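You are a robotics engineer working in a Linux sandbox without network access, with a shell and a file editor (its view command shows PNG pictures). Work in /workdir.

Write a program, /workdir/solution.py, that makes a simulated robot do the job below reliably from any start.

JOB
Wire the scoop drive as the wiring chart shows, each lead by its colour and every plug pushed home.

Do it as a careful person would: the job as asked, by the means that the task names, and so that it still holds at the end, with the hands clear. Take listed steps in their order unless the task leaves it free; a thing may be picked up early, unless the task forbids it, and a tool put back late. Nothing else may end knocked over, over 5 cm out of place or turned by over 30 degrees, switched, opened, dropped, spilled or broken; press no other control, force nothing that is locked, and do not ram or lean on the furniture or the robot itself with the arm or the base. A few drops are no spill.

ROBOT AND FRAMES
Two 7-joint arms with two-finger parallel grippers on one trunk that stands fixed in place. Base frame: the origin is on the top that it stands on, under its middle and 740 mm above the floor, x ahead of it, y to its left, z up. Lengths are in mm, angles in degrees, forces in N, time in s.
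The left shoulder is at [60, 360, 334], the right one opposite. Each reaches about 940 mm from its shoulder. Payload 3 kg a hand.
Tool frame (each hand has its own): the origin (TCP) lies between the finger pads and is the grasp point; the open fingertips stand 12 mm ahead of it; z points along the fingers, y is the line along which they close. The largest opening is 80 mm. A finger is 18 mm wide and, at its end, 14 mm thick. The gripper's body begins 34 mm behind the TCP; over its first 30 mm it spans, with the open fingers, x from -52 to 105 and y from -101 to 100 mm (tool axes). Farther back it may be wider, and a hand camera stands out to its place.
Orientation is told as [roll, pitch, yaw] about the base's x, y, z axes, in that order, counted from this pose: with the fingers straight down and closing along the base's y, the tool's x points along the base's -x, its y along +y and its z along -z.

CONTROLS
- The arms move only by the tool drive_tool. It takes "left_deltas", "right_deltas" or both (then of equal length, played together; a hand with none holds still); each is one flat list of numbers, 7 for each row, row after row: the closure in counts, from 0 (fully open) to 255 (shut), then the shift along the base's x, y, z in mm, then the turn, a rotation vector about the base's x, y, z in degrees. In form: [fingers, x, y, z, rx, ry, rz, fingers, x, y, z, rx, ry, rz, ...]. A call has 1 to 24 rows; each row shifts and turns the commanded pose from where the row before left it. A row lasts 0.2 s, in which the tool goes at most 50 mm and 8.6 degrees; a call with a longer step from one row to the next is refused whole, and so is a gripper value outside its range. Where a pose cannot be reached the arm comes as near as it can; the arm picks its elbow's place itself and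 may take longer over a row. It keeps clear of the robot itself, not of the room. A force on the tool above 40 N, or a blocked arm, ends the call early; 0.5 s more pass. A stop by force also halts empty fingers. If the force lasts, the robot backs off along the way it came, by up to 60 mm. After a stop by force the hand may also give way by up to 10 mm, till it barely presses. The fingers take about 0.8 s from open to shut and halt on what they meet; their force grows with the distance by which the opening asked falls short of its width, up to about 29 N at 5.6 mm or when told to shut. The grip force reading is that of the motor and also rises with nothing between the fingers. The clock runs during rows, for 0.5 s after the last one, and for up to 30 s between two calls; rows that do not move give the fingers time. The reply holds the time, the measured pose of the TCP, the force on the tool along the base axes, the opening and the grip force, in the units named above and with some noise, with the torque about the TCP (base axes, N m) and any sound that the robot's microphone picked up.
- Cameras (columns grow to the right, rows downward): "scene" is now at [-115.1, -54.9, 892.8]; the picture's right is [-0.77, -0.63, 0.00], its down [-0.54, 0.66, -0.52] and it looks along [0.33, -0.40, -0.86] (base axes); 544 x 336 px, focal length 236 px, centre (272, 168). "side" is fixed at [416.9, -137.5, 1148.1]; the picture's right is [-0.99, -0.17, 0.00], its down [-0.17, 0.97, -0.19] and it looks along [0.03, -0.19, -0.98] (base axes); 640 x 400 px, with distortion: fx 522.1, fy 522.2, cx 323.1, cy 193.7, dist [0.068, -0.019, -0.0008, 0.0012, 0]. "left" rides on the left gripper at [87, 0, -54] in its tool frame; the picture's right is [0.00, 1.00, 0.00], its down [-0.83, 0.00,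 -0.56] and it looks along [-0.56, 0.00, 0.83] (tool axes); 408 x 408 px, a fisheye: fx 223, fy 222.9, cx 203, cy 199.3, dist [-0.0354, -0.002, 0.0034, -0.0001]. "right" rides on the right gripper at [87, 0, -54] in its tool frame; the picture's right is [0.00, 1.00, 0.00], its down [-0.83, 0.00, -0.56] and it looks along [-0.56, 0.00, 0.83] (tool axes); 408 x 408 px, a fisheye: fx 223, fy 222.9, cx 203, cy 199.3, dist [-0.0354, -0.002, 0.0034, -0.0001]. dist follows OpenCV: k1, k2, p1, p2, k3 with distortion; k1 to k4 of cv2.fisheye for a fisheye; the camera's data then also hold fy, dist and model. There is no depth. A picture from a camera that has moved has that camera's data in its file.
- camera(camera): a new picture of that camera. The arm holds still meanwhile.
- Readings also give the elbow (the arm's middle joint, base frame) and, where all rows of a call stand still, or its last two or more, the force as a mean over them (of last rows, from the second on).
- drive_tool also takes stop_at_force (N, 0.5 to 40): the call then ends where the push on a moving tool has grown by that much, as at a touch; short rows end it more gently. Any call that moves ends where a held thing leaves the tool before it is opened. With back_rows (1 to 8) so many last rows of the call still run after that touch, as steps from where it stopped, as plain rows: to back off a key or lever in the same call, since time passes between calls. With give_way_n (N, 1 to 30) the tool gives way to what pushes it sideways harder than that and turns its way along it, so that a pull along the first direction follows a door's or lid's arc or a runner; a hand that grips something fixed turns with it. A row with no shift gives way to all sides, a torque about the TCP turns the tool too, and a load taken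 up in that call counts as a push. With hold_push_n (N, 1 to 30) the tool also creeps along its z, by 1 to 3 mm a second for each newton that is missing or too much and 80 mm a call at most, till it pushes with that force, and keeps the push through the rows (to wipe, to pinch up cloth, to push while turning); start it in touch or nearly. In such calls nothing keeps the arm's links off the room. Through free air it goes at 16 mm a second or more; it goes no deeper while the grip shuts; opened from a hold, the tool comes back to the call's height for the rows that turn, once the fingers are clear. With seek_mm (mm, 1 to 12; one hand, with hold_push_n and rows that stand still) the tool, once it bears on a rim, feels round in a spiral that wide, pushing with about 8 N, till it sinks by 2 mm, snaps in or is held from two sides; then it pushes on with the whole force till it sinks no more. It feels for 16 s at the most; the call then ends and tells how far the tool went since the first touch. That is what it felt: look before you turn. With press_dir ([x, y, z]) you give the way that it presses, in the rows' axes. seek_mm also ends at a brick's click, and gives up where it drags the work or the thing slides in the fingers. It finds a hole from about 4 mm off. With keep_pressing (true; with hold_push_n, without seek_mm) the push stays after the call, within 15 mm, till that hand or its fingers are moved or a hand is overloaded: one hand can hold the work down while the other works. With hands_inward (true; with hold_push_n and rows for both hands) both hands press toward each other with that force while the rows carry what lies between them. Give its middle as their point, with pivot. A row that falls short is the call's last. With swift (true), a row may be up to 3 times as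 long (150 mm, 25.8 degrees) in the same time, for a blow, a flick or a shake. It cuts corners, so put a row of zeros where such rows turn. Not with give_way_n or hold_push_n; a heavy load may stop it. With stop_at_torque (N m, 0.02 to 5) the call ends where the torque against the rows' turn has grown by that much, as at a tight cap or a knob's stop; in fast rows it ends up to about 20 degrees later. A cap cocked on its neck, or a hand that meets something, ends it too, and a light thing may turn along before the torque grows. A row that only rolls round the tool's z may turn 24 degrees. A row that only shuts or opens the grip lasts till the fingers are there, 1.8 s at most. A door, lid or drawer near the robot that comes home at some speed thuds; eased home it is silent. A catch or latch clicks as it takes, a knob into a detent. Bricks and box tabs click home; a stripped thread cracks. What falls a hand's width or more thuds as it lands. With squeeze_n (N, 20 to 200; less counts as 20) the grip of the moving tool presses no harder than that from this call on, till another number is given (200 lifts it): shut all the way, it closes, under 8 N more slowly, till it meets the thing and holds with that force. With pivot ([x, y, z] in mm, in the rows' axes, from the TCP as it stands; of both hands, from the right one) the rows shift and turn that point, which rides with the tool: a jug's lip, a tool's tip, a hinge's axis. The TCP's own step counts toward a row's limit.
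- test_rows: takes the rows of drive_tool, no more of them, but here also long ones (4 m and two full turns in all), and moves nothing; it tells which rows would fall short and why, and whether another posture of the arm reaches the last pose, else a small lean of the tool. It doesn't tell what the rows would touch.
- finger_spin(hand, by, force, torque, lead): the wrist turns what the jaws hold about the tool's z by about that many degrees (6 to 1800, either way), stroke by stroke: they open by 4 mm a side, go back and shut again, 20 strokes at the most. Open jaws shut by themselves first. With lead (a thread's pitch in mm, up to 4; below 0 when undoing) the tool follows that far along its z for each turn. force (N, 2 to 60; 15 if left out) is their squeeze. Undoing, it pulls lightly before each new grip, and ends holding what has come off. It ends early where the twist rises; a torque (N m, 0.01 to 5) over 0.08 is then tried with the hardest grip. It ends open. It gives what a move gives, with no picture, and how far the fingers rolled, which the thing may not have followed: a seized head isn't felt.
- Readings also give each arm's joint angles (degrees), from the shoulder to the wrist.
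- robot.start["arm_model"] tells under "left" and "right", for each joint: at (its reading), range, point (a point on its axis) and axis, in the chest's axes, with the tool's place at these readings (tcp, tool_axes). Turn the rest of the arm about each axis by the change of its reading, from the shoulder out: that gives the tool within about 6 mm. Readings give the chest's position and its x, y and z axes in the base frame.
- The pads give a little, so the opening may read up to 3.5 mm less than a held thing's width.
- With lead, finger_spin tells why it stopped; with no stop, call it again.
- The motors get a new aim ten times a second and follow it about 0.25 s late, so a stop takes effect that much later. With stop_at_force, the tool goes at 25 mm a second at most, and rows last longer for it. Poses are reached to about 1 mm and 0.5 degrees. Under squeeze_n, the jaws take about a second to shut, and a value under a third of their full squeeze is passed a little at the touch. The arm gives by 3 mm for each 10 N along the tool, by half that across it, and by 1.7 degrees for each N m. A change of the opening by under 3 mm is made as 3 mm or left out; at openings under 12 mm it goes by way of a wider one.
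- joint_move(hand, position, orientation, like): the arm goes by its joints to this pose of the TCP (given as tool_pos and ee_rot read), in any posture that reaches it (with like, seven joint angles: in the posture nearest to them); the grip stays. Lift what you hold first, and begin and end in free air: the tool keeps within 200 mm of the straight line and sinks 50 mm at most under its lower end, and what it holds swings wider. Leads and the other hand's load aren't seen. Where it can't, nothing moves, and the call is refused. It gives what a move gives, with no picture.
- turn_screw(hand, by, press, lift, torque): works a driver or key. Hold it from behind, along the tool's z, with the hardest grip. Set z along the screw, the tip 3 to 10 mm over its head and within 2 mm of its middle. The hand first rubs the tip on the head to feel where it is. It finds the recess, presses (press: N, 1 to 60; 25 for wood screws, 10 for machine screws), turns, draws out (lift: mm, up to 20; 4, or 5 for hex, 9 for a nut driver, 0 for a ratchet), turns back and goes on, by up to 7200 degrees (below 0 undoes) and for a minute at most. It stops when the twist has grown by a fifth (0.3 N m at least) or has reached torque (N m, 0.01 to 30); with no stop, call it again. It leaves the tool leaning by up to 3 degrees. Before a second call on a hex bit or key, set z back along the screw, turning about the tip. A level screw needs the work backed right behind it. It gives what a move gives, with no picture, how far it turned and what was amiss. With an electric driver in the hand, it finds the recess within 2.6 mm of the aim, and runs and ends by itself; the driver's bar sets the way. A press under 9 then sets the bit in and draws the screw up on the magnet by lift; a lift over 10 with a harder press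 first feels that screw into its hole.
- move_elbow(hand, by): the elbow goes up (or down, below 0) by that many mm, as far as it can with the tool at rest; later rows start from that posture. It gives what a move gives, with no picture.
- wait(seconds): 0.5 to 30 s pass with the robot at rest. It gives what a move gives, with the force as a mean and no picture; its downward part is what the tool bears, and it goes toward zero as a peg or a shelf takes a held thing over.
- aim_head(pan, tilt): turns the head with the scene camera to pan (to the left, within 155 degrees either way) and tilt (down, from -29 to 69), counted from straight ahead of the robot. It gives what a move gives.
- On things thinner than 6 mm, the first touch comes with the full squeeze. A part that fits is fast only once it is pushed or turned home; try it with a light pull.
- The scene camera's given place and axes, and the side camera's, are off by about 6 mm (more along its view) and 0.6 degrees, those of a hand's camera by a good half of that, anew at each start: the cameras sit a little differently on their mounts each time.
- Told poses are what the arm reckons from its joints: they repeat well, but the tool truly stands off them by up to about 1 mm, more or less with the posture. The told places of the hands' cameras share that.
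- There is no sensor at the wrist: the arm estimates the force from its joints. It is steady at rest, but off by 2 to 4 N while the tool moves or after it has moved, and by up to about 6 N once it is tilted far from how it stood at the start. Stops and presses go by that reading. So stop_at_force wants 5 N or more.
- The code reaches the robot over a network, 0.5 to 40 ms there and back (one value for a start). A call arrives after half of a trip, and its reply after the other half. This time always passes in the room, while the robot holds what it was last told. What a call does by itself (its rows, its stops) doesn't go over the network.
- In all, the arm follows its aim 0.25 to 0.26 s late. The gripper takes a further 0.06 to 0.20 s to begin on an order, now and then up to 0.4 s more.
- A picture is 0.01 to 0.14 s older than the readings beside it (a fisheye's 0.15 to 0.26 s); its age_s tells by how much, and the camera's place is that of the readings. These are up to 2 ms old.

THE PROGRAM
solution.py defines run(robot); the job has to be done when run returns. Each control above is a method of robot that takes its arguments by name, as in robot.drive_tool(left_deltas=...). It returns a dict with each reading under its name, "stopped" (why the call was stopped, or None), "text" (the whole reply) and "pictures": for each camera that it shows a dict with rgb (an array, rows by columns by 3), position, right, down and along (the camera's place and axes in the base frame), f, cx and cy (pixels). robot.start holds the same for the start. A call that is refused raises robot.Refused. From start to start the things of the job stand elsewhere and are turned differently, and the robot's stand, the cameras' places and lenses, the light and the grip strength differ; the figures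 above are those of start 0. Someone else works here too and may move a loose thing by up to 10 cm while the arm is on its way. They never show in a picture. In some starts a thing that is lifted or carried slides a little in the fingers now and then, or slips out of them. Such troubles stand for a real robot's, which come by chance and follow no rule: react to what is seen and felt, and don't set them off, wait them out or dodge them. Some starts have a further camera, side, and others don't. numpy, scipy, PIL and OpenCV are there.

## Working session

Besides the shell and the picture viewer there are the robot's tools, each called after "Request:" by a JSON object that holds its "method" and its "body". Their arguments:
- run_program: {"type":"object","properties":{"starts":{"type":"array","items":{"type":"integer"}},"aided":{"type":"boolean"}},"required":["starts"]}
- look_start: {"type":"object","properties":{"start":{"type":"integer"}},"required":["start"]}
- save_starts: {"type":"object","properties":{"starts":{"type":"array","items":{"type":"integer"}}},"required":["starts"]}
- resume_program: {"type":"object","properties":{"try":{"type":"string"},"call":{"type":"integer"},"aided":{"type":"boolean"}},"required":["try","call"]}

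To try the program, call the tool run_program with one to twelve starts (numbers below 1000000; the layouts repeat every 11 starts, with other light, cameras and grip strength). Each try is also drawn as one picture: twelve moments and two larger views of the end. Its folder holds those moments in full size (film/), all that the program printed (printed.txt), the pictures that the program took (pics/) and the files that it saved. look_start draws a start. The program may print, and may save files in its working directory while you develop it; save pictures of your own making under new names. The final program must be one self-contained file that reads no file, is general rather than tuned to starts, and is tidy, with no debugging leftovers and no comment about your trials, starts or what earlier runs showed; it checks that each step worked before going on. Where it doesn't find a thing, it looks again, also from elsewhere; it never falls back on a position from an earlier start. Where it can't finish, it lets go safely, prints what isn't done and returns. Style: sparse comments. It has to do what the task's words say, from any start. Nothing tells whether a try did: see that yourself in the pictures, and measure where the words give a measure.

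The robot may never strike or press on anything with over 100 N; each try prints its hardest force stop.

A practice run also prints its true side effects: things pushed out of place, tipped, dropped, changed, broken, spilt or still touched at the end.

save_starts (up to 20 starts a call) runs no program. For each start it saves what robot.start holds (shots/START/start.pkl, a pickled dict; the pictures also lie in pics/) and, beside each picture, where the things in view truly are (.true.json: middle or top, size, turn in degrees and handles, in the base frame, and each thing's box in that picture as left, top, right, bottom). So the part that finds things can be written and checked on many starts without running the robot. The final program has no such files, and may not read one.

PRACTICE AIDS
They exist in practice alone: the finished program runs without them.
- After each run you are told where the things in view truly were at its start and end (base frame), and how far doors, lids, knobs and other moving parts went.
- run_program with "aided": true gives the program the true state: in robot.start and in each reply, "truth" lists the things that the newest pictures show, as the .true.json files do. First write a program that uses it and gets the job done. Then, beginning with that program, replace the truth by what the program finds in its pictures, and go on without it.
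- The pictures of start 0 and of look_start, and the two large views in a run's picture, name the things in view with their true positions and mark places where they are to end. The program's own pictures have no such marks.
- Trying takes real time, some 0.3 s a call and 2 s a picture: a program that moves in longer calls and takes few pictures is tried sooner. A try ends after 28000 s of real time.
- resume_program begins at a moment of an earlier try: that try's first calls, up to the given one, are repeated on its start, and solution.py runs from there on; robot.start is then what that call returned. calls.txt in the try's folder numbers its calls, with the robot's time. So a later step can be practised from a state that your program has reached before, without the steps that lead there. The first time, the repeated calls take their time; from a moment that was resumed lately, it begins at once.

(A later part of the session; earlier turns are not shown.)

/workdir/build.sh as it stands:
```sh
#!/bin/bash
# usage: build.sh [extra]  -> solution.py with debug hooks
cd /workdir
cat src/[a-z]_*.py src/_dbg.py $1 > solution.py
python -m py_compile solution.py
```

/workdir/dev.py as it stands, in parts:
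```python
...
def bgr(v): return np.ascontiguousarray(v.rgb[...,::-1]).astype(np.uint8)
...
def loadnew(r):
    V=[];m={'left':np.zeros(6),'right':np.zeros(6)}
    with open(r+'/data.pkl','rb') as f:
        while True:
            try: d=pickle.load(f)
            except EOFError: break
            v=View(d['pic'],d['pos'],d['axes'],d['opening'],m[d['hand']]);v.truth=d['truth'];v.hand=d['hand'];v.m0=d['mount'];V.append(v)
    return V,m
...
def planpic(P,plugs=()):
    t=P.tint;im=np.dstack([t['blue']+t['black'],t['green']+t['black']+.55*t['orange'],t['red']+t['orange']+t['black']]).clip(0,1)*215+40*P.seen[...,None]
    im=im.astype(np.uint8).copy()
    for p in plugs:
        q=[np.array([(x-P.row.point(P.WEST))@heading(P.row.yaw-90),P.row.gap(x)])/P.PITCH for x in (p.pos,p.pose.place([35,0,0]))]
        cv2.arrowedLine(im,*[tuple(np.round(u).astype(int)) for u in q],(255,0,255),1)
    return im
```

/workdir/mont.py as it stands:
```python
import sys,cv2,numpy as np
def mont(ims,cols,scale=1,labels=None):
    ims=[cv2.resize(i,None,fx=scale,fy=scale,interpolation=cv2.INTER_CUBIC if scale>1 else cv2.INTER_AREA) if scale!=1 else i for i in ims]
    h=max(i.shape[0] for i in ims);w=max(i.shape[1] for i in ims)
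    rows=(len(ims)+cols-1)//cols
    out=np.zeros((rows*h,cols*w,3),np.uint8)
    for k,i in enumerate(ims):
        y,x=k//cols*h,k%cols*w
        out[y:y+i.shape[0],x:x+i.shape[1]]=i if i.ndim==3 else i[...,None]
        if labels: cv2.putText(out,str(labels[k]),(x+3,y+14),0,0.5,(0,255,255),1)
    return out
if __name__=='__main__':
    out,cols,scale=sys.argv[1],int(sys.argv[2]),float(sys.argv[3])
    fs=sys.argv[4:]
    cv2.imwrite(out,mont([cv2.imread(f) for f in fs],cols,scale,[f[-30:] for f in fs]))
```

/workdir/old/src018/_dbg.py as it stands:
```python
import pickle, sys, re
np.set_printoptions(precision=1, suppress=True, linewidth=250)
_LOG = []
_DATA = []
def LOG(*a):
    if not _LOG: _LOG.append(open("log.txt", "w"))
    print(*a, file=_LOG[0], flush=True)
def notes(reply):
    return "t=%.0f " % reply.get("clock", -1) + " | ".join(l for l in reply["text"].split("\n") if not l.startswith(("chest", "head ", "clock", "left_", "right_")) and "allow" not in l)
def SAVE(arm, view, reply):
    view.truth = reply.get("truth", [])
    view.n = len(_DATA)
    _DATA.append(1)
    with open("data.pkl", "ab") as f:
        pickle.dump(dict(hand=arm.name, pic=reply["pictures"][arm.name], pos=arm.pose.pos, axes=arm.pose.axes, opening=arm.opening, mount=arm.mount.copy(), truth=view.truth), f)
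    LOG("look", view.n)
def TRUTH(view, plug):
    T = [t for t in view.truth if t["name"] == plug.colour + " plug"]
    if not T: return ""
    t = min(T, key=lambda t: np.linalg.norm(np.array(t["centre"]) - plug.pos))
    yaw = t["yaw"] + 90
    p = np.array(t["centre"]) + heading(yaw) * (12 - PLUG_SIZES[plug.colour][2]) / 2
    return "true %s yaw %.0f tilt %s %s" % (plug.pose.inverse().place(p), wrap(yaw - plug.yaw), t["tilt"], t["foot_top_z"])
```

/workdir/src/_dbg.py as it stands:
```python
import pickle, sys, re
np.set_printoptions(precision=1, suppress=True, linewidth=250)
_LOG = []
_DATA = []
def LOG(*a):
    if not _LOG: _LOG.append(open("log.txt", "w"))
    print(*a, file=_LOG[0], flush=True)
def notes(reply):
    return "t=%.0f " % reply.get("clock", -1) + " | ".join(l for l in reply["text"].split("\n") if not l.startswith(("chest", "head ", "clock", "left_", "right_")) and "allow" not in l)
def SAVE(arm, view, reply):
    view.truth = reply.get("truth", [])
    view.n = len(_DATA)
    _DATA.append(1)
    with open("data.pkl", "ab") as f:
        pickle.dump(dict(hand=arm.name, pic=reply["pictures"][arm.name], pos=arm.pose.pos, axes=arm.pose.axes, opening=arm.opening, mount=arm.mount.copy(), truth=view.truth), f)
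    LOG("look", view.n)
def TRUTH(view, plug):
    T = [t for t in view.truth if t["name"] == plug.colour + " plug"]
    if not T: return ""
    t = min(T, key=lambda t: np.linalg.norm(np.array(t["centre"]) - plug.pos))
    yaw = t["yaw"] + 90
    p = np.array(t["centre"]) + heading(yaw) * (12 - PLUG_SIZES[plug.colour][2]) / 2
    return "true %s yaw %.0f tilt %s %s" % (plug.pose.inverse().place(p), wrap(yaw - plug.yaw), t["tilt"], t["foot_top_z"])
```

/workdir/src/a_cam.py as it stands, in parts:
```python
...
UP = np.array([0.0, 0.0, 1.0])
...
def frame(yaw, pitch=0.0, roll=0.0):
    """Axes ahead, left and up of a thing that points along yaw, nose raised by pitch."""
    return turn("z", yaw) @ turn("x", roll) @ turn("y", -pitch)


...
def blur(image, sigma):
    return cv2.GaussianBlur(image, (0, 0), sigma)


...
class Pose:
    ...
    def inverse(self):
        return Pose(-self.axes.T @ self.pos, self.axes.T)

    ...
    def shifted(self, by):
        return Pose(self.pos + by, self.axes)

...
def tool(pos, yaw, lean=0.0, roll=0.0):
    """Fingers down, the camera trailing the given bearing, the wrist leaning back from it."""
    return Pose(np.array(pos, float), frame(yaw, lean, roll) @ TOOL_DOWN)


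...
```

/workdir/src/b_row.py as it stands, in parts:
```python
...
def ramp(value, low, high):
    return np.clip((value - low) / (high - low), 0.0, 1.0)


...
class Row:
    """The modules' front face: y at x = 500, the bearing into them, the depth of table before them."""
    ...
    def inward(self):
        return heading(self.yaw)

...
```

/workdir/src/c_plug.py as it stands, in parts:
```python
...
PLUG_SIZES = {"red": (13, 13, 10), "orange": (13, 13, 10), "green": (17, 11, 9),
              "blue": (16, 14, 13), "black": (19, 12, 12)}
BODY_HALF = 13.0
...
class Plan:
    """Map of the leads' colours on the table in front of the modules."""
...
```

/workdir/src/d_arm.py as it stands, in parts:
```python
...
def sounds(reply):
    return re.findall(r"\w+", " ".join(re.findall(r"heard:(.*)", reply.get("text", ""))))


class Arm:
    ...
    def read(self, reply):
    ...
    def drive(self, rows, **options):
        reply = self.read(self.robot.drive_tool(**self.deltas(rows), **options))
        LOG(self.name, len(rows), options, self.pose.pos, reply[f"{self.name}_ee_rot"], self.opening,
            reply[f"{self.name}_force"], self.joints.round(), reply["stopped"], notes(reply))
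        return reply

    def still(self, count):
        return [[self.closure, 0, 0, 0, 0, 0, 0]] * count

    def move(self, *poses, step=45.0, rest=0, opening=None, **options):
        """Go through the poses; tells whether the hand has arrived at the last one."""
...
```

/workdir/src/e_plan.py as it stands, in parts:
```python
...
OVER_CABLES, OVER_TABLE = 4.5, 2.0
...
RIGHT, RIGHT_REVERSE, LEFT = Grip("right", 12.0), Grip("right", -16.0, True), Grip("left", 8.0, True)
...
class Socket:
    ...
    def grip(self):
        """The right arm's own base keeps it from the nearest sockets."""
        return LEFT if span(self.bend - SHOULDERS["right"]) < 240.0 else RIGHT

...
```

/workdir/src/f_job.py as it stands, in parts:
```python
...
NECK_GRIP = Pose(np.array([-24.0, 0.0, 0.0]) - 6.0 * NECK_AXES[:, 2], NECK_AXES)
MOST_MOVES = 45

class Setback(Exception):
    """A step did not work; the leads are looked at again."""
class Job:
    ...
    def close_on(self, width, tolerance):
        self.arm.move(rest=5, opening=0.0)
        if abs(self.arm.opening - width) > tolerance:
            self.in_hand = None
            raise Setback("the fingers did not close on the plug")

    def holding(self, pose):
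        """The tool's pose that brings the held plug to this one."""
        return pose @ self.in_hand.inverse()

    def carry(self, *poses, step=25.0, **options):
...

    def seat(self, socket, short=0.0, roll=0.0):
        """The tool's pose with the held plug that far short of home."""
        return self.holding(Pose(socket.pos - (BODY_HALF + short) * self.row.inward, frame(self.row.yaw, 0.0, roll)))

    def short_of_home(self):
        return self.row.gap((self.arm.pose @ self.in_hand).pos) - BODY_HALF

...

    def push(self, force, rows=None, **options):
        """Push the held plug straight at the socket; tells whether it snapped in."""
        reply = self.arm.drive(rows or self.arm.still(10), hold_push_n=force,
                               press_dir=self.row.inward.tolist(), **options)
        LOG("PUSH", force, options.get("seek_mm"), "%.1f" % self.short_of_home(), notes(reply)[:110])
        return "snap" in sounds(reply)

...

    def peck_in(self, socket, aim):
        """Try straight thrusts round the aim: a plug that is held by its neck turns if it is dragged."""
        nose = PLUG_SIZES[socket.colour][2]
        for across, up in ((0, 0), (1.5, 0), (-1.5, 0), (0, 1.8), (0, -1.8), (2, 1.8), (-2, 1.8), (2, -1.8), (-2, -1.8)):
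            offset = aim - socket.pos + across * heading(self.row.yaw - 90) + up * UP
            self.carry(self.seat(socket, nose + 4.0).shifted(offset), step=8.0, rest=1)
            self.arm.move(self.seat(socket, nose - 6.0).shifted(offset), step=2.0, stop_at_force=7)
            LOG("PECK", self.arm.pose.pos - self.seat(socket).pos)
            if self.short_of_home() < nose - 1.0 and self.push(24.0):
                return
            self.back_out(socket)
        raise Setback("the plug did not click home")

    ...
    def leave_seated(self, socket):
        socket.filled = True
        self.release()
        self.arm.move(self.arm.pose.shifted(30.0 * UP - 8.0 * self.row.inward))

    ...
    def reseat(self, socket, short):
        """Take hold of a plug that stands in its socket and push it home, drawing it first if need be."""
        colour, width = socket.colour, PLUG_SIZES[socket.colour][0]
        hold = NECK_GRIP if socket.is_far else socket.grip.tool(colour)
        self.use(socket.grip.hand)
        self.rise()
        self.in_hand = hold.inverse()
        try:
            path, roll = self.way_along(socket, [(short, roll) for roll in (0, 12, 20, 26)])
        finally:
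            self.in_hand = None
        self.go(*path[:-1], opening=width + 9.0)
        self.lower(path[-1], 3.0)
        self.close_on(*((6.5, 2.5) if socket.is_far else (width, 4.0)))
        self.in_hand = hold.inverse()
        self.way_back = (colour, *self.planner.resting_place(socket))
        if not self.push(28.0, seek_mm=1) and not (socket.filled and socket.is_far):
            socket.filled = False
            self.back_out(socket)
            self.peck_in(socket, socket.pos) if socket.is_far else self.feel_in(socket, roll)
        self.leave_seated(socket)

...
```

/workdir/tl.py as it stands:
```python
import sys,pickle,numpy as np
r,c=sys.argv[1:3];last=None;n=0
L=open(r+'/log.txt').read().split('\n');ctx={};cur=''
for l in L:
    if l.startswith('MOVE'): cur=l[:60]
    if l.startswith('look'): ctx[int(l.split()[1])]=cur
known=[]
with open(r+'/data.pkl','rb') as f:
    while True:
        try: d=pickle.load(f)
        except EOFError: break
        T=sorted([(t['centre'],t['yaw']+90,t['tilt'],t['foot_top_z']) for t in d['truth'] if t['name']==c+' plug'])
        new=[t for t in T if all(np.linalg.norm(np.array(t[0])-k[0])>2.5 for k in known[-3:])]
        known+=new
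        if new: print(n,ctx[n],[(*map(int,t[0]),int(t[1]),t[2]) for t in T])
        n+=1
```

```bash
cd /workdir && python - <<'E'
p='/workdir/src/f_job.py';s=open(p).read()
old=s[s.index("    def seat(self"):s.index("    def short_of_home")]
s=s.replace(old,'''    def seat(self, socket, short=0.0, roll=0.0, pitch=0.0):
        """The tool's pose with the held plug that far short of home."""
        axes = frame(self.row.yaw, pitch, roll)
        return self.holding(Pose(socket.pos - (BODY_HALF + short) * axes[:, 0], axes))

''')
old=s[s.index("    def push(self"):s.index("    def peck_in(")]
new='''    def push(self, force, **options):
        """Push the held plug straight at the socket; tells whether it snapped in."""
        reply = self.arm.drive(self.arm.still(10), hold_push_n=force, press_dir=self.row.inward.tolist(), **options)
        LOG("PUSH", force, options.get("seek_mm"), "%.1f" % self.short_of_home(), notes(reply)[:110])
        return "snap" in sounds(reply)

    def back_out(self, socket, room=4.0):
        way = self.short_of_home() - PLUG_SIZES[socket.colour][2] - room
        clear = self.arm.pose.shifted(way * self.row.inward)
        self.arm.move(clear, step=6.0)
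        self.carry(clear, step=6.0)

    def regrip(self, socket, roll):
        """Let go of a plug that sticks askew in the socket's mouth, take it again as it sags, and level it."""
        short = self.short_of_home() + 1.0
        self.arm.move(rest=4, opening=self.arm.opening + 5.0)
        self.in_hand = socket.grip.tool(socket.colour, OVER_CABLES if socket.grip is LEFT else OVER_TABLE).inverse()
        self.arm.move(self.seat(socket, short, roll, SAG))
        self.close_on(PLUG_SIZES[socket.colour][0], 3.0)
        self.arm.move(self.seat(socket, short + 0.5, roll), rest=2)

    def feel_in(self, socket, roll):
        nose = PLUG_SIZES[socket.colour][2]
        for search in (4, 8):
            self.carry(self.seat(socket, nose + 3.0, roll, 0.0 if socket.grip is LEFT else WRIST_GIVE), step=12.0)
            if self.push(26.0, seek_mm=search):
                return
            if self.short_of_home() < nose - 3.5:
                self.regrip(socket, roll)
                if self.push(30.0):
                    return
            self.back_out(socket)
        raise Setback("the plug did not click home")

'''
s=s.replace(old,new)
s=s.replace("if not self.push(28.0, seek_mm=1) and","if not self.push(28.0) and")
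s=s.replace("MOST_MOVES = 45","# A plug that rests in a socket's mouth sags, and a push tips the hand, by these angles.\nSAG, WRIST_GIVE = 4.5, 1.5\nMOST_MOVES = 45")
s=s.replace("30.0 * UP - 8.0 * self.row.inward","30.0 * UP - 10.0 * self.row.inward")
open(p,'w').write(s)
E
sed -i 's/MOST_MOVES = 45/MOST_MOVES = 32/' src/f_job.py; ./build.sh
```

```text
(no output)
```

Request:
{"method": "run_program", "body": {"starts": [1,2,5,9], "aided": true}}

```text
start 1: the program ran to its end; ended at 677 s after 415 calls; force stops 0; side effects: none; picture: runs/024_start1/film.png
truly, at the start (base frame, mm): red lead middle [356.0, -360.0, 3.0]; red plug middle [207.0, -410.0, 7.0], turned 109.0 degrees; red plug middle [505.0, -310.0, 7.0], turned -71.0 degrees; orange lead middle [451.0, -242.0, 3.0]; orange plug middle [297.0, -274.0, 7.0], turned 102.0 degrees; orange plug middle [604.0, -211.0, 7.0], turned -78.0 degrees; black lead middle [670.0, -196.0, 3.0]; black plug middle [488.0, -211.0, 6.0], turned 95.0 degrees; black plug middle [853.0, -180.0, 6.0], turned -85.0 degrees; green lead middle [726.0, -285.0, 3.0]; green plug middle [541.0, -259.0, 6.0], turned 82.0 degrees; green plug middle [910.0, -310.0, 6.0], turned -98.0 degrees; blue lead middle [603.0, -378.0, 3.0]; blue plug middle [375.0, -398.0, 7.0], turned 95.0 degrees; blue plug middle [830.0, -358.0, 7.0], turned -85.0 degrees; wiring chart middle [512.0, 37.0, 140.0], turned 1.0 degrees
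truly, at the end (base frame, mm): red lead middle [256.0, -247.0, 26.0]; red plug middle [190.0, -165.0, 35.0], turned 0.0 degrees; red plug middle [302.0, -164.0, 34.0], turned 0.0 degrees; orange lead middle [408.0, -248.0, 23.0]; orange plug middle [368.0, -164.0, 34.0], turned 0.0 degrees; orange plug middle [465.0, -164.0, 34.0], turned 0.0 degrees; black lead middle [618.0, -249.0, 17.0]; black plug middle [515.0, -163.0, 34.0], turned 0.0 degrees; black plug middle [712.0, -163.0, 34.0], turned 0.0 degrees; green lead middle [666.0, -249.0, 21.0]; green plug middle [565.0, -164.0, 34.0], turned 0.0 degrees; green plug middle [778.0, -164.0, 34.0], turned 0.0 degrees; blue lead middle [757.0, -263.0, 17.0]; blue plug middle [615.0, -162.0, 34.0], turned 0.0 degrees; blue plug middle [890.0, -162.0, 34.0], turned 0.0 degrees; wiring chart middle [512.0, 37.0, 140.0], turned 1.0 degrees
truly, parts that move: stapler arm turns from 0 (shut) to 9 (open) degrees: -0 at the start, -0 to -0 on the way, -0 at the end

start 2: the program ran to its end; ended at 660 s after 384 calls; force stops 0; side effects: none; picture: runs/024_start2/film.png
truly, at the start (base frame, mm): red lead middle [285.0, -449.0, 4.0]; red plug middle [129.0, -461.0, 7.0], turned 92.0 degrees; red plug middle [443.0, -456.0, 7.0], turned -94.0 degrees; orange lead middle [300.0, -263.0, 3.0]; orange plug middle [144.0, -273.0, 7.0], turned 94.0 degrees; orange plug middle [456.0, -250.0, 7.0], turned -85.0 degrees; black lead middle [672.0, -296.0, 7.0]; black plug middle [493.0, -269.0, 6.0], turned 72.0 degrees; black plug middle [849.0, -274.0, 7.0], turned -76.0 degrees; green lead middle [578.0, -329.0, 5.0]; green plug middle [395.0, -336.0, 6.0], turned 86.0 degrees; green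 plug middle [762.0, -310.0, 6.0], turned -87.0 degrees; blue lead middle [532.0, -448.0, 3.0]; blue plug middle [305.0, -464.0, 7.0], turned 93.0 degrees; blue plug middle [760.0, -438.0, 7.0], turned -86.0 degrees; wiring chart middle [490.0, -16.0, 140.0], turned 0.0 degrees
truly, at the end (base frame, mm): red lead middle [270.0, -371.0, 28.0]; red plug middle [309.0, -520.0, -3.0], turned -110.0 degrees; red plug middle [252.0, -214.0, 35.0], turned -78.0 degrees; orange lead middle [357.0, -298.0, 25.0]; orange plug middle [318.0, -215.0, 34.0], turned 0.0 degrees; orange plug middle [415.0, -214.0, 34.0], turned 0.0 degrees; black lead middle [569.0, -299.0, 19.0]; black plug middle [465.0, -213.0, 34.0], turned 0.0 degrees; black plug middle [662.0, -213.0, 34.0], turned 0.0 degrees; green lead middle [613.0, -298.0, 20.0]; green plug middle [515.0, -214.0, 35.0], turned 0.0 degrees; green plug middle [728.0, -214.0, 34.0], turned 0.0 degrees; blue lead middle [706.0, -313.0, 17.0]; blue plug middle [565.0, -212.0, 34.0], turned 0.0 degrees; blue plug middle [840.0, -212.0, 34.0], turned 0.0 degrees; wiring chart middle [490.0, -16.0, 140.0], turned 0.0 degrees
Not done: plugs still out: red

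start 5: the program ran to its end; ended at 626 s after 357 calls; force stops 0; side effects: none; picture: runs/024_start5/film.png
truly, at the start (base frame, mm): red lead middle [317.0, -265.0, 3.0]; red plug middle [166.0, -308.0, 7.0], turned 106.0 degrees; red plug middle [468.0, -223.0, 7.0], turned -74.0 degrees; orange lead middle [262.0, -187.0, 3.0]; orange plug middle [106.0, -193.0, 7.0], turned 92.0 degrees; orange plug middle [419.0, -181.0, 7.0], turned -88.0 degrees; black lead middle [627.0, -354.0, 3.0]; black plug middle [444.0, -347.0, 6.0], turned 88.0 degrees; black plug middle [810.0, -363.0, 6.0], turned -93.0 degrees; green lead middle [742.0, -323.0, 4.0]; green plug middle [563.0, -372.0, 6.0], turned 105.0 degrees; green plug middle [922.0, -275.0, 6.0], turned -75.0 degrees; blue lead middle [421.0, -386.0, 3.0]; blue plug middle [193.0, -393.0, 7.0], turned 92.0 degrees; blue plug middle [649.0, -379.0, 7.0], turned -88.0 degrees; wiring chart middle [490.0, 34.0, 140.0], turned 0.0 degrees
truly, at the end (base frame, mm): red lead middle [206.0, -247.0, 28.0]; red plug middle [140.0, -164.0, 34.0], turned 0.0 degrees; red plug middle [252.0, -164.0, 35.0], turned 0.0 degrees; orange lead middle [360.0, -248.0, 22.0]; orange plug middle [318.0, -164.0, 34.0], turned 0.0 degrees; orange plug middle [415.0, -164.0, 34.0], turned 0.0 degrees; black lead middle [569.0, -249.0, 19.0]; black plug middle [465.0, -163.0, 34.0], turned 0.0 degrees; black plug middle [662.0, -163.0, 34.0], turned 0.0 degrees; green lead middle [613.0, -248.0, 20.0]; green plug middle [515.0, -164.0, 35.0], turned 0.0 degrees; green plug middle [728.0, -164.0, 34.0], turned 0.0 degrees; blue lead middle [707.0, -263.0, 17.0]; blue plug middle [565.0, -162.0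, 34.0], turned 0.0 degrees; blue plug middle [840.0, -162.0, 34.0], turned 0.0 degrees; wiring chart middle [490.0, 34.0, 140.0], turned 0.0 degrees
truly, parts that move: stapler arm turns from 0 (shut) to 9 (open) degrees: -0 at the start, -0 to -0 on the way, -0 at the end

start 9: the program ran to its end; ended at 513 s after 297 calls; force stops 0; side effects: none; picture: runs/024_start9/film.png
truly, at the start (base frame, mm): red lead middle [184.0, -250.0, 3.0]; red plug middle [32.0, -212.0, 7.0], turned 76.0 degrees; red plug middle [336.0, -289.0, 7.0], turned -104.0 degrees; orange lead middle [277.0, -238.0, 3.0]; orange plug middle [122.0, -215.0, 7.0], turned 82.0 degrees; orange plug middle [432.0, -260.0, 7.0], turned -98.0 degrees; black lead middle [630.0, -272.0, 3.0]; black plug middle [451.0, -312.0, 6.0], turned 103.0 degrees; black plug middle [808.0, -231.0, 6.0], turned -77.0 degrees; green lead middle [743.0, -297.0, 3.0]; green plug middle [557.0, -305.0, 6.0], turned 92.0 degrees; green plug middle [930.0, -290.0, 6.0], turned -88.0 degrees; blue lead middle [564.0, -387.0, 3.0]; blue plug middle [336.0, -406.0, 7.0], turned 95.0 degrees; blue plug middle [792.0, -369.0, 7.0], turned -85.0 degrees; wiring chart middle [490.0, 34.0, 140.0], turned 0.0 degrees
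truly, at the end (base frame, mm): red lead middle [207.0, -247.0, 28.0]; red plug middle [140.0, -165.0, 35.0], turned 0.0 degrees; red plug middle [253.0, -165.0, 35.0], turned 2.0 degrees; orange lead middle [358.0, -248.0, 25.0]; orange plug middle [318.0, -164.0, 34.0], turned 1.0 degrees; orange plug middle [415.0, -164.0, 34.0], turned 0.0 degrees; black lead middle [569.0, -249.0, 18.0]; black plug middle [465.0, -163.0, 34.0], turned 0.0 degrees; black plug middle [662.0, -163.0, 34.0], turned 0.0 degrees; green lead middle [616.0, -249.0, 21.0]; green plug middle [515.0, -164.0, 34.0], turned 0.0 degrees; green plug middle [728.0, -164.0, 34.0], turned 0.0 degrees; blue lead middle [707.0, -263.0, 17.0]; blue plug middle [565.0, -162.0, 34.0], turned 0.0 degrees; blue plug middle [840.0, -162.0, 34.0], turned 0.0 degrees; wiring chart middle [490.0, 34.0, 140.0], turned 0.0 degrees
truly, parts that move: stapler arm turns from 0 (shut) to 9 (open) degrees: -0 at the start, -0 to -0 on the way, -0 at the end
```

```bash
cd /workdir && cat > lg.sh <<'E'
#!/bin/bash
# compact log: one line per move
python - "$@" <<'P'
import sys,re
for r in sys.argv[1:]:
    print('==',r);out=[]
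    for l in open(r+'/log.txt'):
        l=l.strip('\n')
        if not re.match('[A-Z]',l) or l.startswith('STUDY'): continue
        l=re.sub(r'\[\s+','[',re.sub(r'\s+',' ',l)).replace("'","").replace(' None','')
        if l.startswith('CLOSE'):
            m=re.match(r'CLOSE \[.*?\] \S+ (\S+) lit (\S+)(.*)',l);t=re.search(r'true (\[.*?\]) yaw (\S+) tilt (\S+)',m[3])
            bad=t and (max(abs(float(v)) for v in t[1][1:-1].split())>2 or abs(float(t[2]))>4 or abs(float(t[3])-90)>3)
            out[-1]+=' |c %s L%s'%(m[1],m[2])+(' !'+t[0] if bad else '')
        elif l.startswith('PUSH'):
            m=l.split();out[-1]+=' |p'+('%s'%m[3] if m[3][0] in '-0123456789' else m[2])+('+' if 'snap' in l else ' NO')
        elif l.startswith('PECK'): out[-1]+=' |k'
        elif l.startswith('NECK'): out[-1]+=' |neck'+(' nosight' if l.count('[')<4 else '')
        elif l.startswith('INSPECT'): out.append(re.sub(r'\((\w+), (\d), (-?\d+)\),?',r'\2:\3',l))
        else: out.append(l.replace('MOVE ','').replace('right ','')[:150])
    print('\n'.join(out))
P
E
./lg.sh runs/024_start2 runs/024_start1 runs/024_start5 runs/024_start9; python tl.py runs/024_start2 red | cut -c1-170
```

```text
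== runs/024_start2
rake orange (458,51,6) s415 via (458,130,0) v-31
relocate red (443,257,-4) rightR s253 via (361,132,388) v-73 |c 0.65 L5.2 !true [5.6 -0.5 0.5] yaw 1 tilt 89
relocate red (362,127,30) leftR s253 via (337,132,31) v-115 |c 0.70 L21.4 !true [4.2 -0.9 4.5] yaw -3 tilt 94
relocate red (340,130,30) leftR s253 via (313,132,34) v-128 |c 0.74 L4.5
relocate red (314,132,36) leftR s253 via (349,132,32) v-133 |c 0.71 L3.1
insert red (335,146,64) leftR s253 via (301,144,71) v-224 -> (221,345,-99) |c 0.73 L2.5 !true [0.7 -0.6 0.5] yaw -124 tilt 90 |p1.2+
relocate orange (452,134,-14) s415 via (877,204,-10) v-25 |c 0.66 L25.0
insert orange (570,173,177) s319 via (421,168,176) v-2 -> (542,165,-2) |c 0.68 L11.1 |p1.6+
rake orange (505,236,-21) s415 via (506,205,0) v10
insert orange (504,204,-1) s415 via (504,204,-1) v-2 |c 0.69 L11.8 |p2.5+
insert black (522,132,-156) s466 via (373,204,195) v-4 -> (711,112,18) |c 0.88 L1.5 |p-0.6+
rake black (726,87,36) s663 via (726,145,0) v6
insert black (741,140,10) s663 via (741,140,10) v29 |c 0.88 L2.5 |p2.5+
insert green (711,155,-7) s729 via (721,120,11) v22 -> (448,171,175) |c 0.76 L4.1 |p2.9+
insert green (425,169,-170) s515 via (425,169,190) v24 |c 0.70 L4.2 |p0.3+
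insert blue (758,239,-9) s841 via (769,120,17) v24 -> (485,215,176) |c 0.79 L2.6 |p4.3+
insert blue (496,235,-174) s565 via (496,235,186) v30 |c 0.73 L0.8 |p-0.2+
INSPECT False [0:-100 1:0 1:3 1:0 1:0 1:0 1:-1 1:0 1:0 1:0]
INSPECT False [0:-100 1:0 1:3 1:0 1:0 1:0 1:0 1:0 1:1 1:0]
END [red] t=660 
== runs/024_start1
rake black (490,60,-174) s516 via (490,130,0) v-42
relocate red (505,160,18) s303 via (792,168,7) v-31 |c 0.71 L17.7
SETBACK something is in the fingers way [501.1 -310.8 26. ] 21.0 [-1. 25. 11. 150. 23. -7. -31.]
rake red (505,160,18) s303 via (506,190,0) v-53
SETBACK something is in the fingers way [505.8 -279.8 25.9] 9.9 [6. 24. 5. 143. 34. 14. -112.]
relocate red (505,160,18) s303 via (792,168,7) v-79 |c 0.69 L14.2
SETBACK something is in the fingers way [501.3 -310.4 26.3] 21.0 [1. 25. 12. 149. 39. -6. -45.]
rake red (506,160,18) s303 via (506,190,0) v-103
SETBACK something is in the fingers way [506.3 -278.8 25.9] 9.9 [16. 24. -3. 142. 42. 16. -118.]
relocate red (505,160,18) s303 via (792,168,7) v-128 |c 0.72 L12.6
SETBACK something is in the fingers way [501.2 -310.6 26. ] 21.0 [-2. 25. 11. 151. 22. -7. -30.]
rake orange (602,93,36) s466 via (602,160,0) v-17
insert orange (301,129,167) s369 via (312,132,167) v10 -> (593,155,1) |c 0.73 L0.2 !true [2.6 0.2 0.5] yaw 1 tilt 90 |p1.8+
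rake orange (598,153,1) s466 via (598,190,0) v9
rake orange (592,199,-11) s466 via (593,145,0) v-3
insert orange (578,139,4) s466 via (578,139,4) v-12 |c 0.65 L23.2 !true [-1.1 -1.6 0.5] yaw -5 tilt 90 |p-0.2+
insert black (474,129,173) s516 via (474,129,173) v-16 -> (789,63,35) |c 0.87 L1.1 !true [3. 0.5 0. ] yaw -0 tilt 90 |p2.3+
rake black (794,76,32) s714 via (794,130,0) v7
insert black (788,126,17) s714 via (788,126,17) v30 |c 0.91 L0.7 |p-0.3+
rake green (546,155,174) s566 via (546,130,0) v8
insert green (546,122,170) s566 via (564,120,170) v-10 -> (851,153,10) |c 0.64 L14.3 !true [2.5 0.1 0.5] yaw 0 tilt 90 |p1.9+
rake green (849,173,0) s779 via (849,145,0) v11
SETBACK something is in the fingers way [849.2 -348.8 29.7] 0.0 [-5. 66. 6. 61. 6. 47. -97.]
insert green (849,174,0) s779 via (849,174,0) v3 |c 0.77 L10.2 |p-0.4+
insert blue (826,205,-20) s892 via (708,144,16) v15 -> (530,198,173) |c 0.78 L2.1 |p5.3 NO |neck |k |p1.3+
insert blue (553,246,-171) s617 via (553,246,189) v29 |c 0.76 L1.4 !true [3.2 0.4 0. ] yaw 1 tilt 90 |p1.6+
relocate red (493,135,17) s303 via (852,180,3) v-73 |c 0.73 L2.0
relocate red (541,193,-178) s191 via (516,168,178) v-54 |c 0.70 L2.3 !true [2.8 0.5 0.5] yaw -0 tilt 90
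relocate red (828,181,-1) s303 via (852,168,0) v-88 |c 0.74 L3.3
relocate red (539,170,180) s191 via (348,192,183) v-76 |c 0.70 L1.6 !true [2.7 -0.1 0.5] yaw -0 tilt 90
insert red (346,192,-176) leftR s191 via (312,192,183) v28 -> (415,162,-1) |c 0.74 L1.8 |p2.2+
insert red (394,209,-12) s303 via (394,209,-12) v29 |c 0.71 L1.3 |p0.3+
INSPECT False [1:0 1:0 1:1 1:-1 1:0 1:0 1:0 1:0 1:0 1:0]
END [] t=677 
== runs/024_start5
rake red (468,73,18) s253 via (469,130,0) v-17
rake orange (420,29,6) s416 via (420,145,0) v-32
relocate red (475,161,2) s253 via (624,156,0) v-5 |c 0.64 L4.0
insert red (313,167,180) leftR s142 via (300,216,180) v23 -> (366,155,1) |c 0.72 L0.9 |p4.0 NO |p-0.9+
insert red (350,195,-8) leftR s253 via (350,195,-8) v29 |c 0.69 L1.5 !true [3.5 1.1 0.5] yaw -1 tilt 90 |p1.8+
relocate orange (396,144,-32) s416 via (864,192,-9) v-10 |c 0.70 L0.4
insert orange (558,133,167) s319 via (384,132,167) v30 -> (544,149,3) |c 0.65 L0.3 |p0.1+
rake orange (566,177,-23) s416 via (566,130,0) v7
rake orange (560,130,-6) s416 via (560,190,0) v-5
insert orange (546,189,-15) s416 via (546,189,-14) v-7 |c 0.61 L14.5 !true [-4.9 0.2 7.5] yaw -2 tilt 93 |p5.0 NO
SETBACK the fingers did not close on the plug [416.1 -170.1 41.3] 0.0 [-24. 26. 38. 156. -23. -1. -57.]
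rake orange (542,44,40) s416 via (542,130,0) v-28
insert orange (552,124,11) s416 via (552,124,11) v30 |c 0.69 L0.7 |p2.1+
insert black (432,174,161) s466 via (444,156,161) v30 -> (735,197,-3) |c 0.83 L0.8 |p-0.4+
insert black (739,207,-13) s663 via (739,207,-13) v30 |c 0.86 L1.0 |p1.6+
relocate green (515,188,-141) rightR s516 via (408,192,189) v3 |c 0.63 L3.7 !true [4.8 -0.7 0.5] yaw 0 tilt 88
insert green (768,116,5) s729 via (732,120,13) v3 -> (451,182,178) |c 0.71 L9.4 |p0.9+
insert green (428,180,-166) s516 via (428,180,194) v25 |c 0.64 L3.9 |p0.3+
insert blue (647,229,2) s842 via (816,132,10) v29 -> (481,198,173) |c 0.72 L1.1 |p1.8+
insert blue (490,217,-176) s566 via (490,217,184) v30 |c 0.68 L0.9 |p-0.7+
INSPECT False [1:-1 1:0 1:3 1:1 1:1 1:0 1:-1 1:0 1:0 1:0]
END [] t=626 
== runs/024_start9
relocate red (336,139,-14) rightR s252 via (684,204,348) v-2 |c 0.65 L1.5 !true [2.3 -0.7 0.5] yaw 0 tilt 90
rake black (807,81,13) s662 via (807,160,0) v-10
insert red (380,136,172) leftR s141 via (300,180,172) v26 -> (364,163,-1) |c 0.73 L3.6 |p-0.3+
insert red (340,218,-16) leftR s252 via (340,218,-16) v29 |c 0.71 L2.4 !true [2.8 -0.1 0.5] yaw -1 tilt 90 |p2.8+
relocate orange (433,109,-9) rightR s415 via (720,204,346) v-16 |c 0.67 L1.8 !true [4.3 -1. 0.5] yaw 1 tilt 90
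insert orange (422,125,167) s318 via (324,216,167) v26 -> (536,184,-8) |c 0.70 L1.7 !true [2.1 0.4 0.5] yaw 1 tilt 89 |p1.3+
rake orange (529,224,-17) s415 via (529,190,0) v10
rake orange (509,191,0) s415 via (509,220,0) v-3
insert orange (511,226,-24) s415 via (511,226,-24) v-7 |c 0.74 L14.1 |p1.7+
insert black (453,161,-168) s466 via (468,120,174) v29 -> (743,150,10) |c 0.89 L1.2 |p0.9+
insert black (751,161,-2) s662 via (751,161,-2) v27 |c 0.67 L3.3 |p1.3+
insert green (557,154,175) s515 via (516,120,175) v13 -> (801,139,14) |c 0.72 L7.2 |p0.2+
insert green (798,165,4) s728 via (798,165,4) v14 |c 0.77 L7.0 |p1.2+
insert blue (791,219,3) s840 via (804,120,16) v23 -> (483,217,177) |c 0.79 L3.2 |p1.3+
insert blue (494,234,-171) s565 via (494,234,189) v29 |c 0.74 L2.4 |p0.9+
INSPECT False [1:-1 1:0 1:2 1:0 1:0 1:-1 1:0 1:-1 1:-1 1:0]
END [] t=513 
0  [(129, -461, 7, 182, 90), (443, -456, 7, -4, 89)]
15 MOVE relocate red (443,257,-4) rightR s253 via (361,132,388) [(91, -480, 7, 213, 90), (363, -328, 11, 27, 94)]
20 MOVE relocate red (362,127,30) leftR s253 via (337,132,31) v [(75, -493, 7, 216, 90), (340, -330, 7, 29, 90)]
23 MOVE relocate red (340,130,30) leftR s253 via (313,132,34) v [(57, -508, 6, 218, 87), (312, -332, 7, 34, 90)]
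26 MOVE relocate red (314,132,36) leftR s253 via (349,132,32) v [(233, -532, -134, -27, 12), (335, -346, 7, -60, 90)]
29 MOVE insert red (335,146,64) leftR s253 via (301,144,71) v-2 [(252, -214, 35, 11, 87), (309, -517, -6, 7, 61)]
57 MOVE insert blue (758,239,-9) right s841 via (769,120,17) v2 [(252, -214, 35, 12, 87), (309, -520, -3, -20, 72)]
```

```bash
cd /workdir && grep -h "^PUSH" runs/024_start5/log.txt | cut -c1-150 | head -6; grep -h "seek_mm" runs/024_start5/log.txt | grep -v snap | cut -c120-600; python - <<'E'
from dev import *
V,m=loadnew('runs/024_start1')
L=open('runs/024_start1/log.txt').read().split('\n')
i=[k for k,l in enumerate(L) if l.startswith('MOVE relocate red (505')][0]
ns=[int(l.split()[1]) for l in L[:i] if l.startswith('look')][-2:]
W=[V[n] for n in ns]
for v in W: v.mount=v.m0
row=Row(-150.,90.,298.);P=Plan(W,row)
im=planpic(P)
bod={n:ramp(blur(t,3/P.PITCH),.6,.8) for n,t in P.tint.items()}
b=(sum(bod.values()).clip(0,1)*255).astype(np.uint8)
c=V[ns[-1]+1];c.mount=c.m0
cv2.imwrite('v/a.png',np.vstack([cv2.resize(np.vstack([im,np.dstack([b]*3)]),None,fx=1.5,fy=1.5)[:,:1100],cv2.copyMakeBorder(cv2.resize(bgr(c)[100:330,60:350][::-1,::-1],None,fx=1.5,fy=1.5),0,0,0,1100-435,0)]))
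E
```

```text
PUSH 26.0 4 4.0 t=148 the left tool went since the first touch: [-0.2, 4.1, 1.9] | stopped in row 10 (left hand): it sank and 
PUSH 30.0 None -0.9 t=156 heard: snap
PUSH 26.0 4 1.8 t=209 the left tool went since the first touch: [-0.3, 8.0, 0.9] | heard: snap | stopped in row 10 (left hand)
PUSH 26.0 4 0.1 t=285 the right tool went since the first touch: [-0.2, 7.6, 0.9] | heard: snap | stopped in row 10 (right han
PUSH 26.0 4 5.0 t=357 the right tool went since the first touch: [1.3, 0.0, 0.4]
PUSH 26.0 4 2.1 t=409 the right tool went since the first touch: [-0.2, 7.8, 0.6] | heard: snap | stopped in row 10 (right han
8.6   47.6] [-0.4, 1.8, -89.6] 11.9 [-1.6, -2.9, 0.3] [ 60.  30.  19. 127. -20.  28.   6.] stopped in row 10 (left hand): it sank and bears again, or is held from two sides; the commanded pose is now the measured one t=148 the left tool went since the first touch: [-0.2, 4.1, 1.9] | stopped in row 10 (left hand): it sank and bears again, or is held from two sides; the commanded pose is now the measured one
71.4   45.6] [0.7, -13.4, 90.1] 12.2 [-2.6, -9.2, 4.0] [-24.  24.  39. 155. -22.   4. -56.] None t=357 the right tool went since the first touch: [1.3, 0.0, 0.4]
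```

View /workdir/v/a.png

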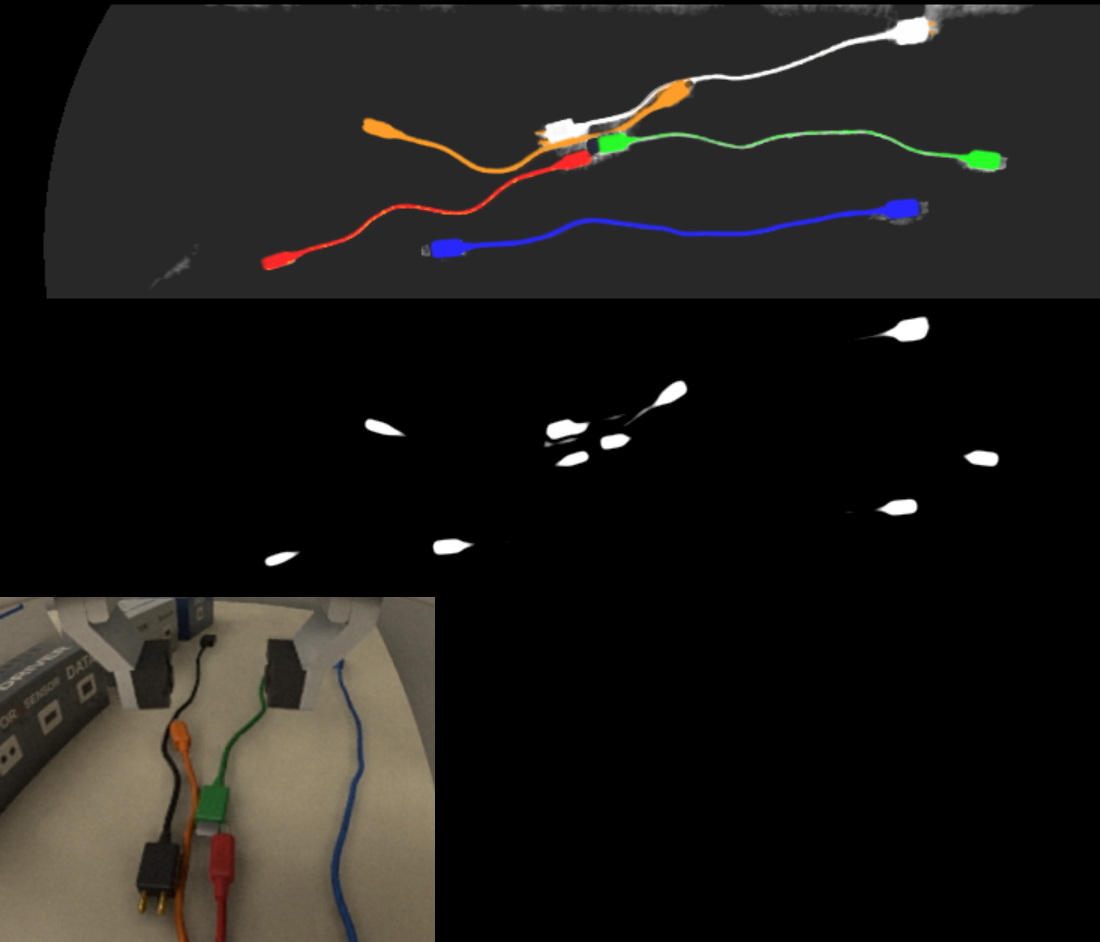

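```bash
cd /workdir && cat > cb.py <<'E'
import sys,re,numpy as np,collections
D=collections.defaultdict(list)
for r in sys.argv[1:]:
    for l in open(r+'/log.txt'):
        if l.startswith('MOVE'): m=l.split();yaw=float(m[3].strip('()').split(',')[2])
        if l.startswith('CLOSE'):
            t=re.search(r'true \[(.*?)\] yaw (\S+) tilt (\S+)',l)
            if t and abs(float(t[3])-90)<3: D[m[4],'W' if abs(yaw)>90 else 'E','thick' if m[2] in('red','orange') else 'thin'].append([*map(float,t[1].split()),float(t[2])])
for k in sorted(D): a=np.array(D[k]);print(k,len(a),np.median(a,0).round(1),a[:,:2].std(0).round(1))
E
python cb.py runs/018_* runs/024_*
```

```text
('left', 'E', 'thick') 28 [ 2.4 -0.5  0.5  0. ] [1.3 0.6]
('leftR', 'E', 'thick') 5 [ 2.  -0.3  0.5 -1. ] [1.  0.6]
('leftR', 'W', 'thick') 5 [-0.4  0.   0.5  0. ] [1.  0.5]
('right', 'E', 'thick') 20 [0.6 0.1 0.5 0. ] [0.9 0.7]
('right', 'E', 'thin') 23 [0.3 0.5 0.  0. ] [0.9 0.8]
('right', 'W', 'thick') 8 [2.  0.3 0.5 0. ] [1.3 0.6]
('right', 'W', 'thin') 21 [0.9 0.5 0.  0. ] [0.8 0.6]
('rightR', 'E', 'thick') 6 [ 2.8 -0.4  0.5  1. ] [1.3 1.1]
('rightR', 'W', 'thin') 1 [ 4.8 -0.7  0.5  0. ] [0. 0.]
```

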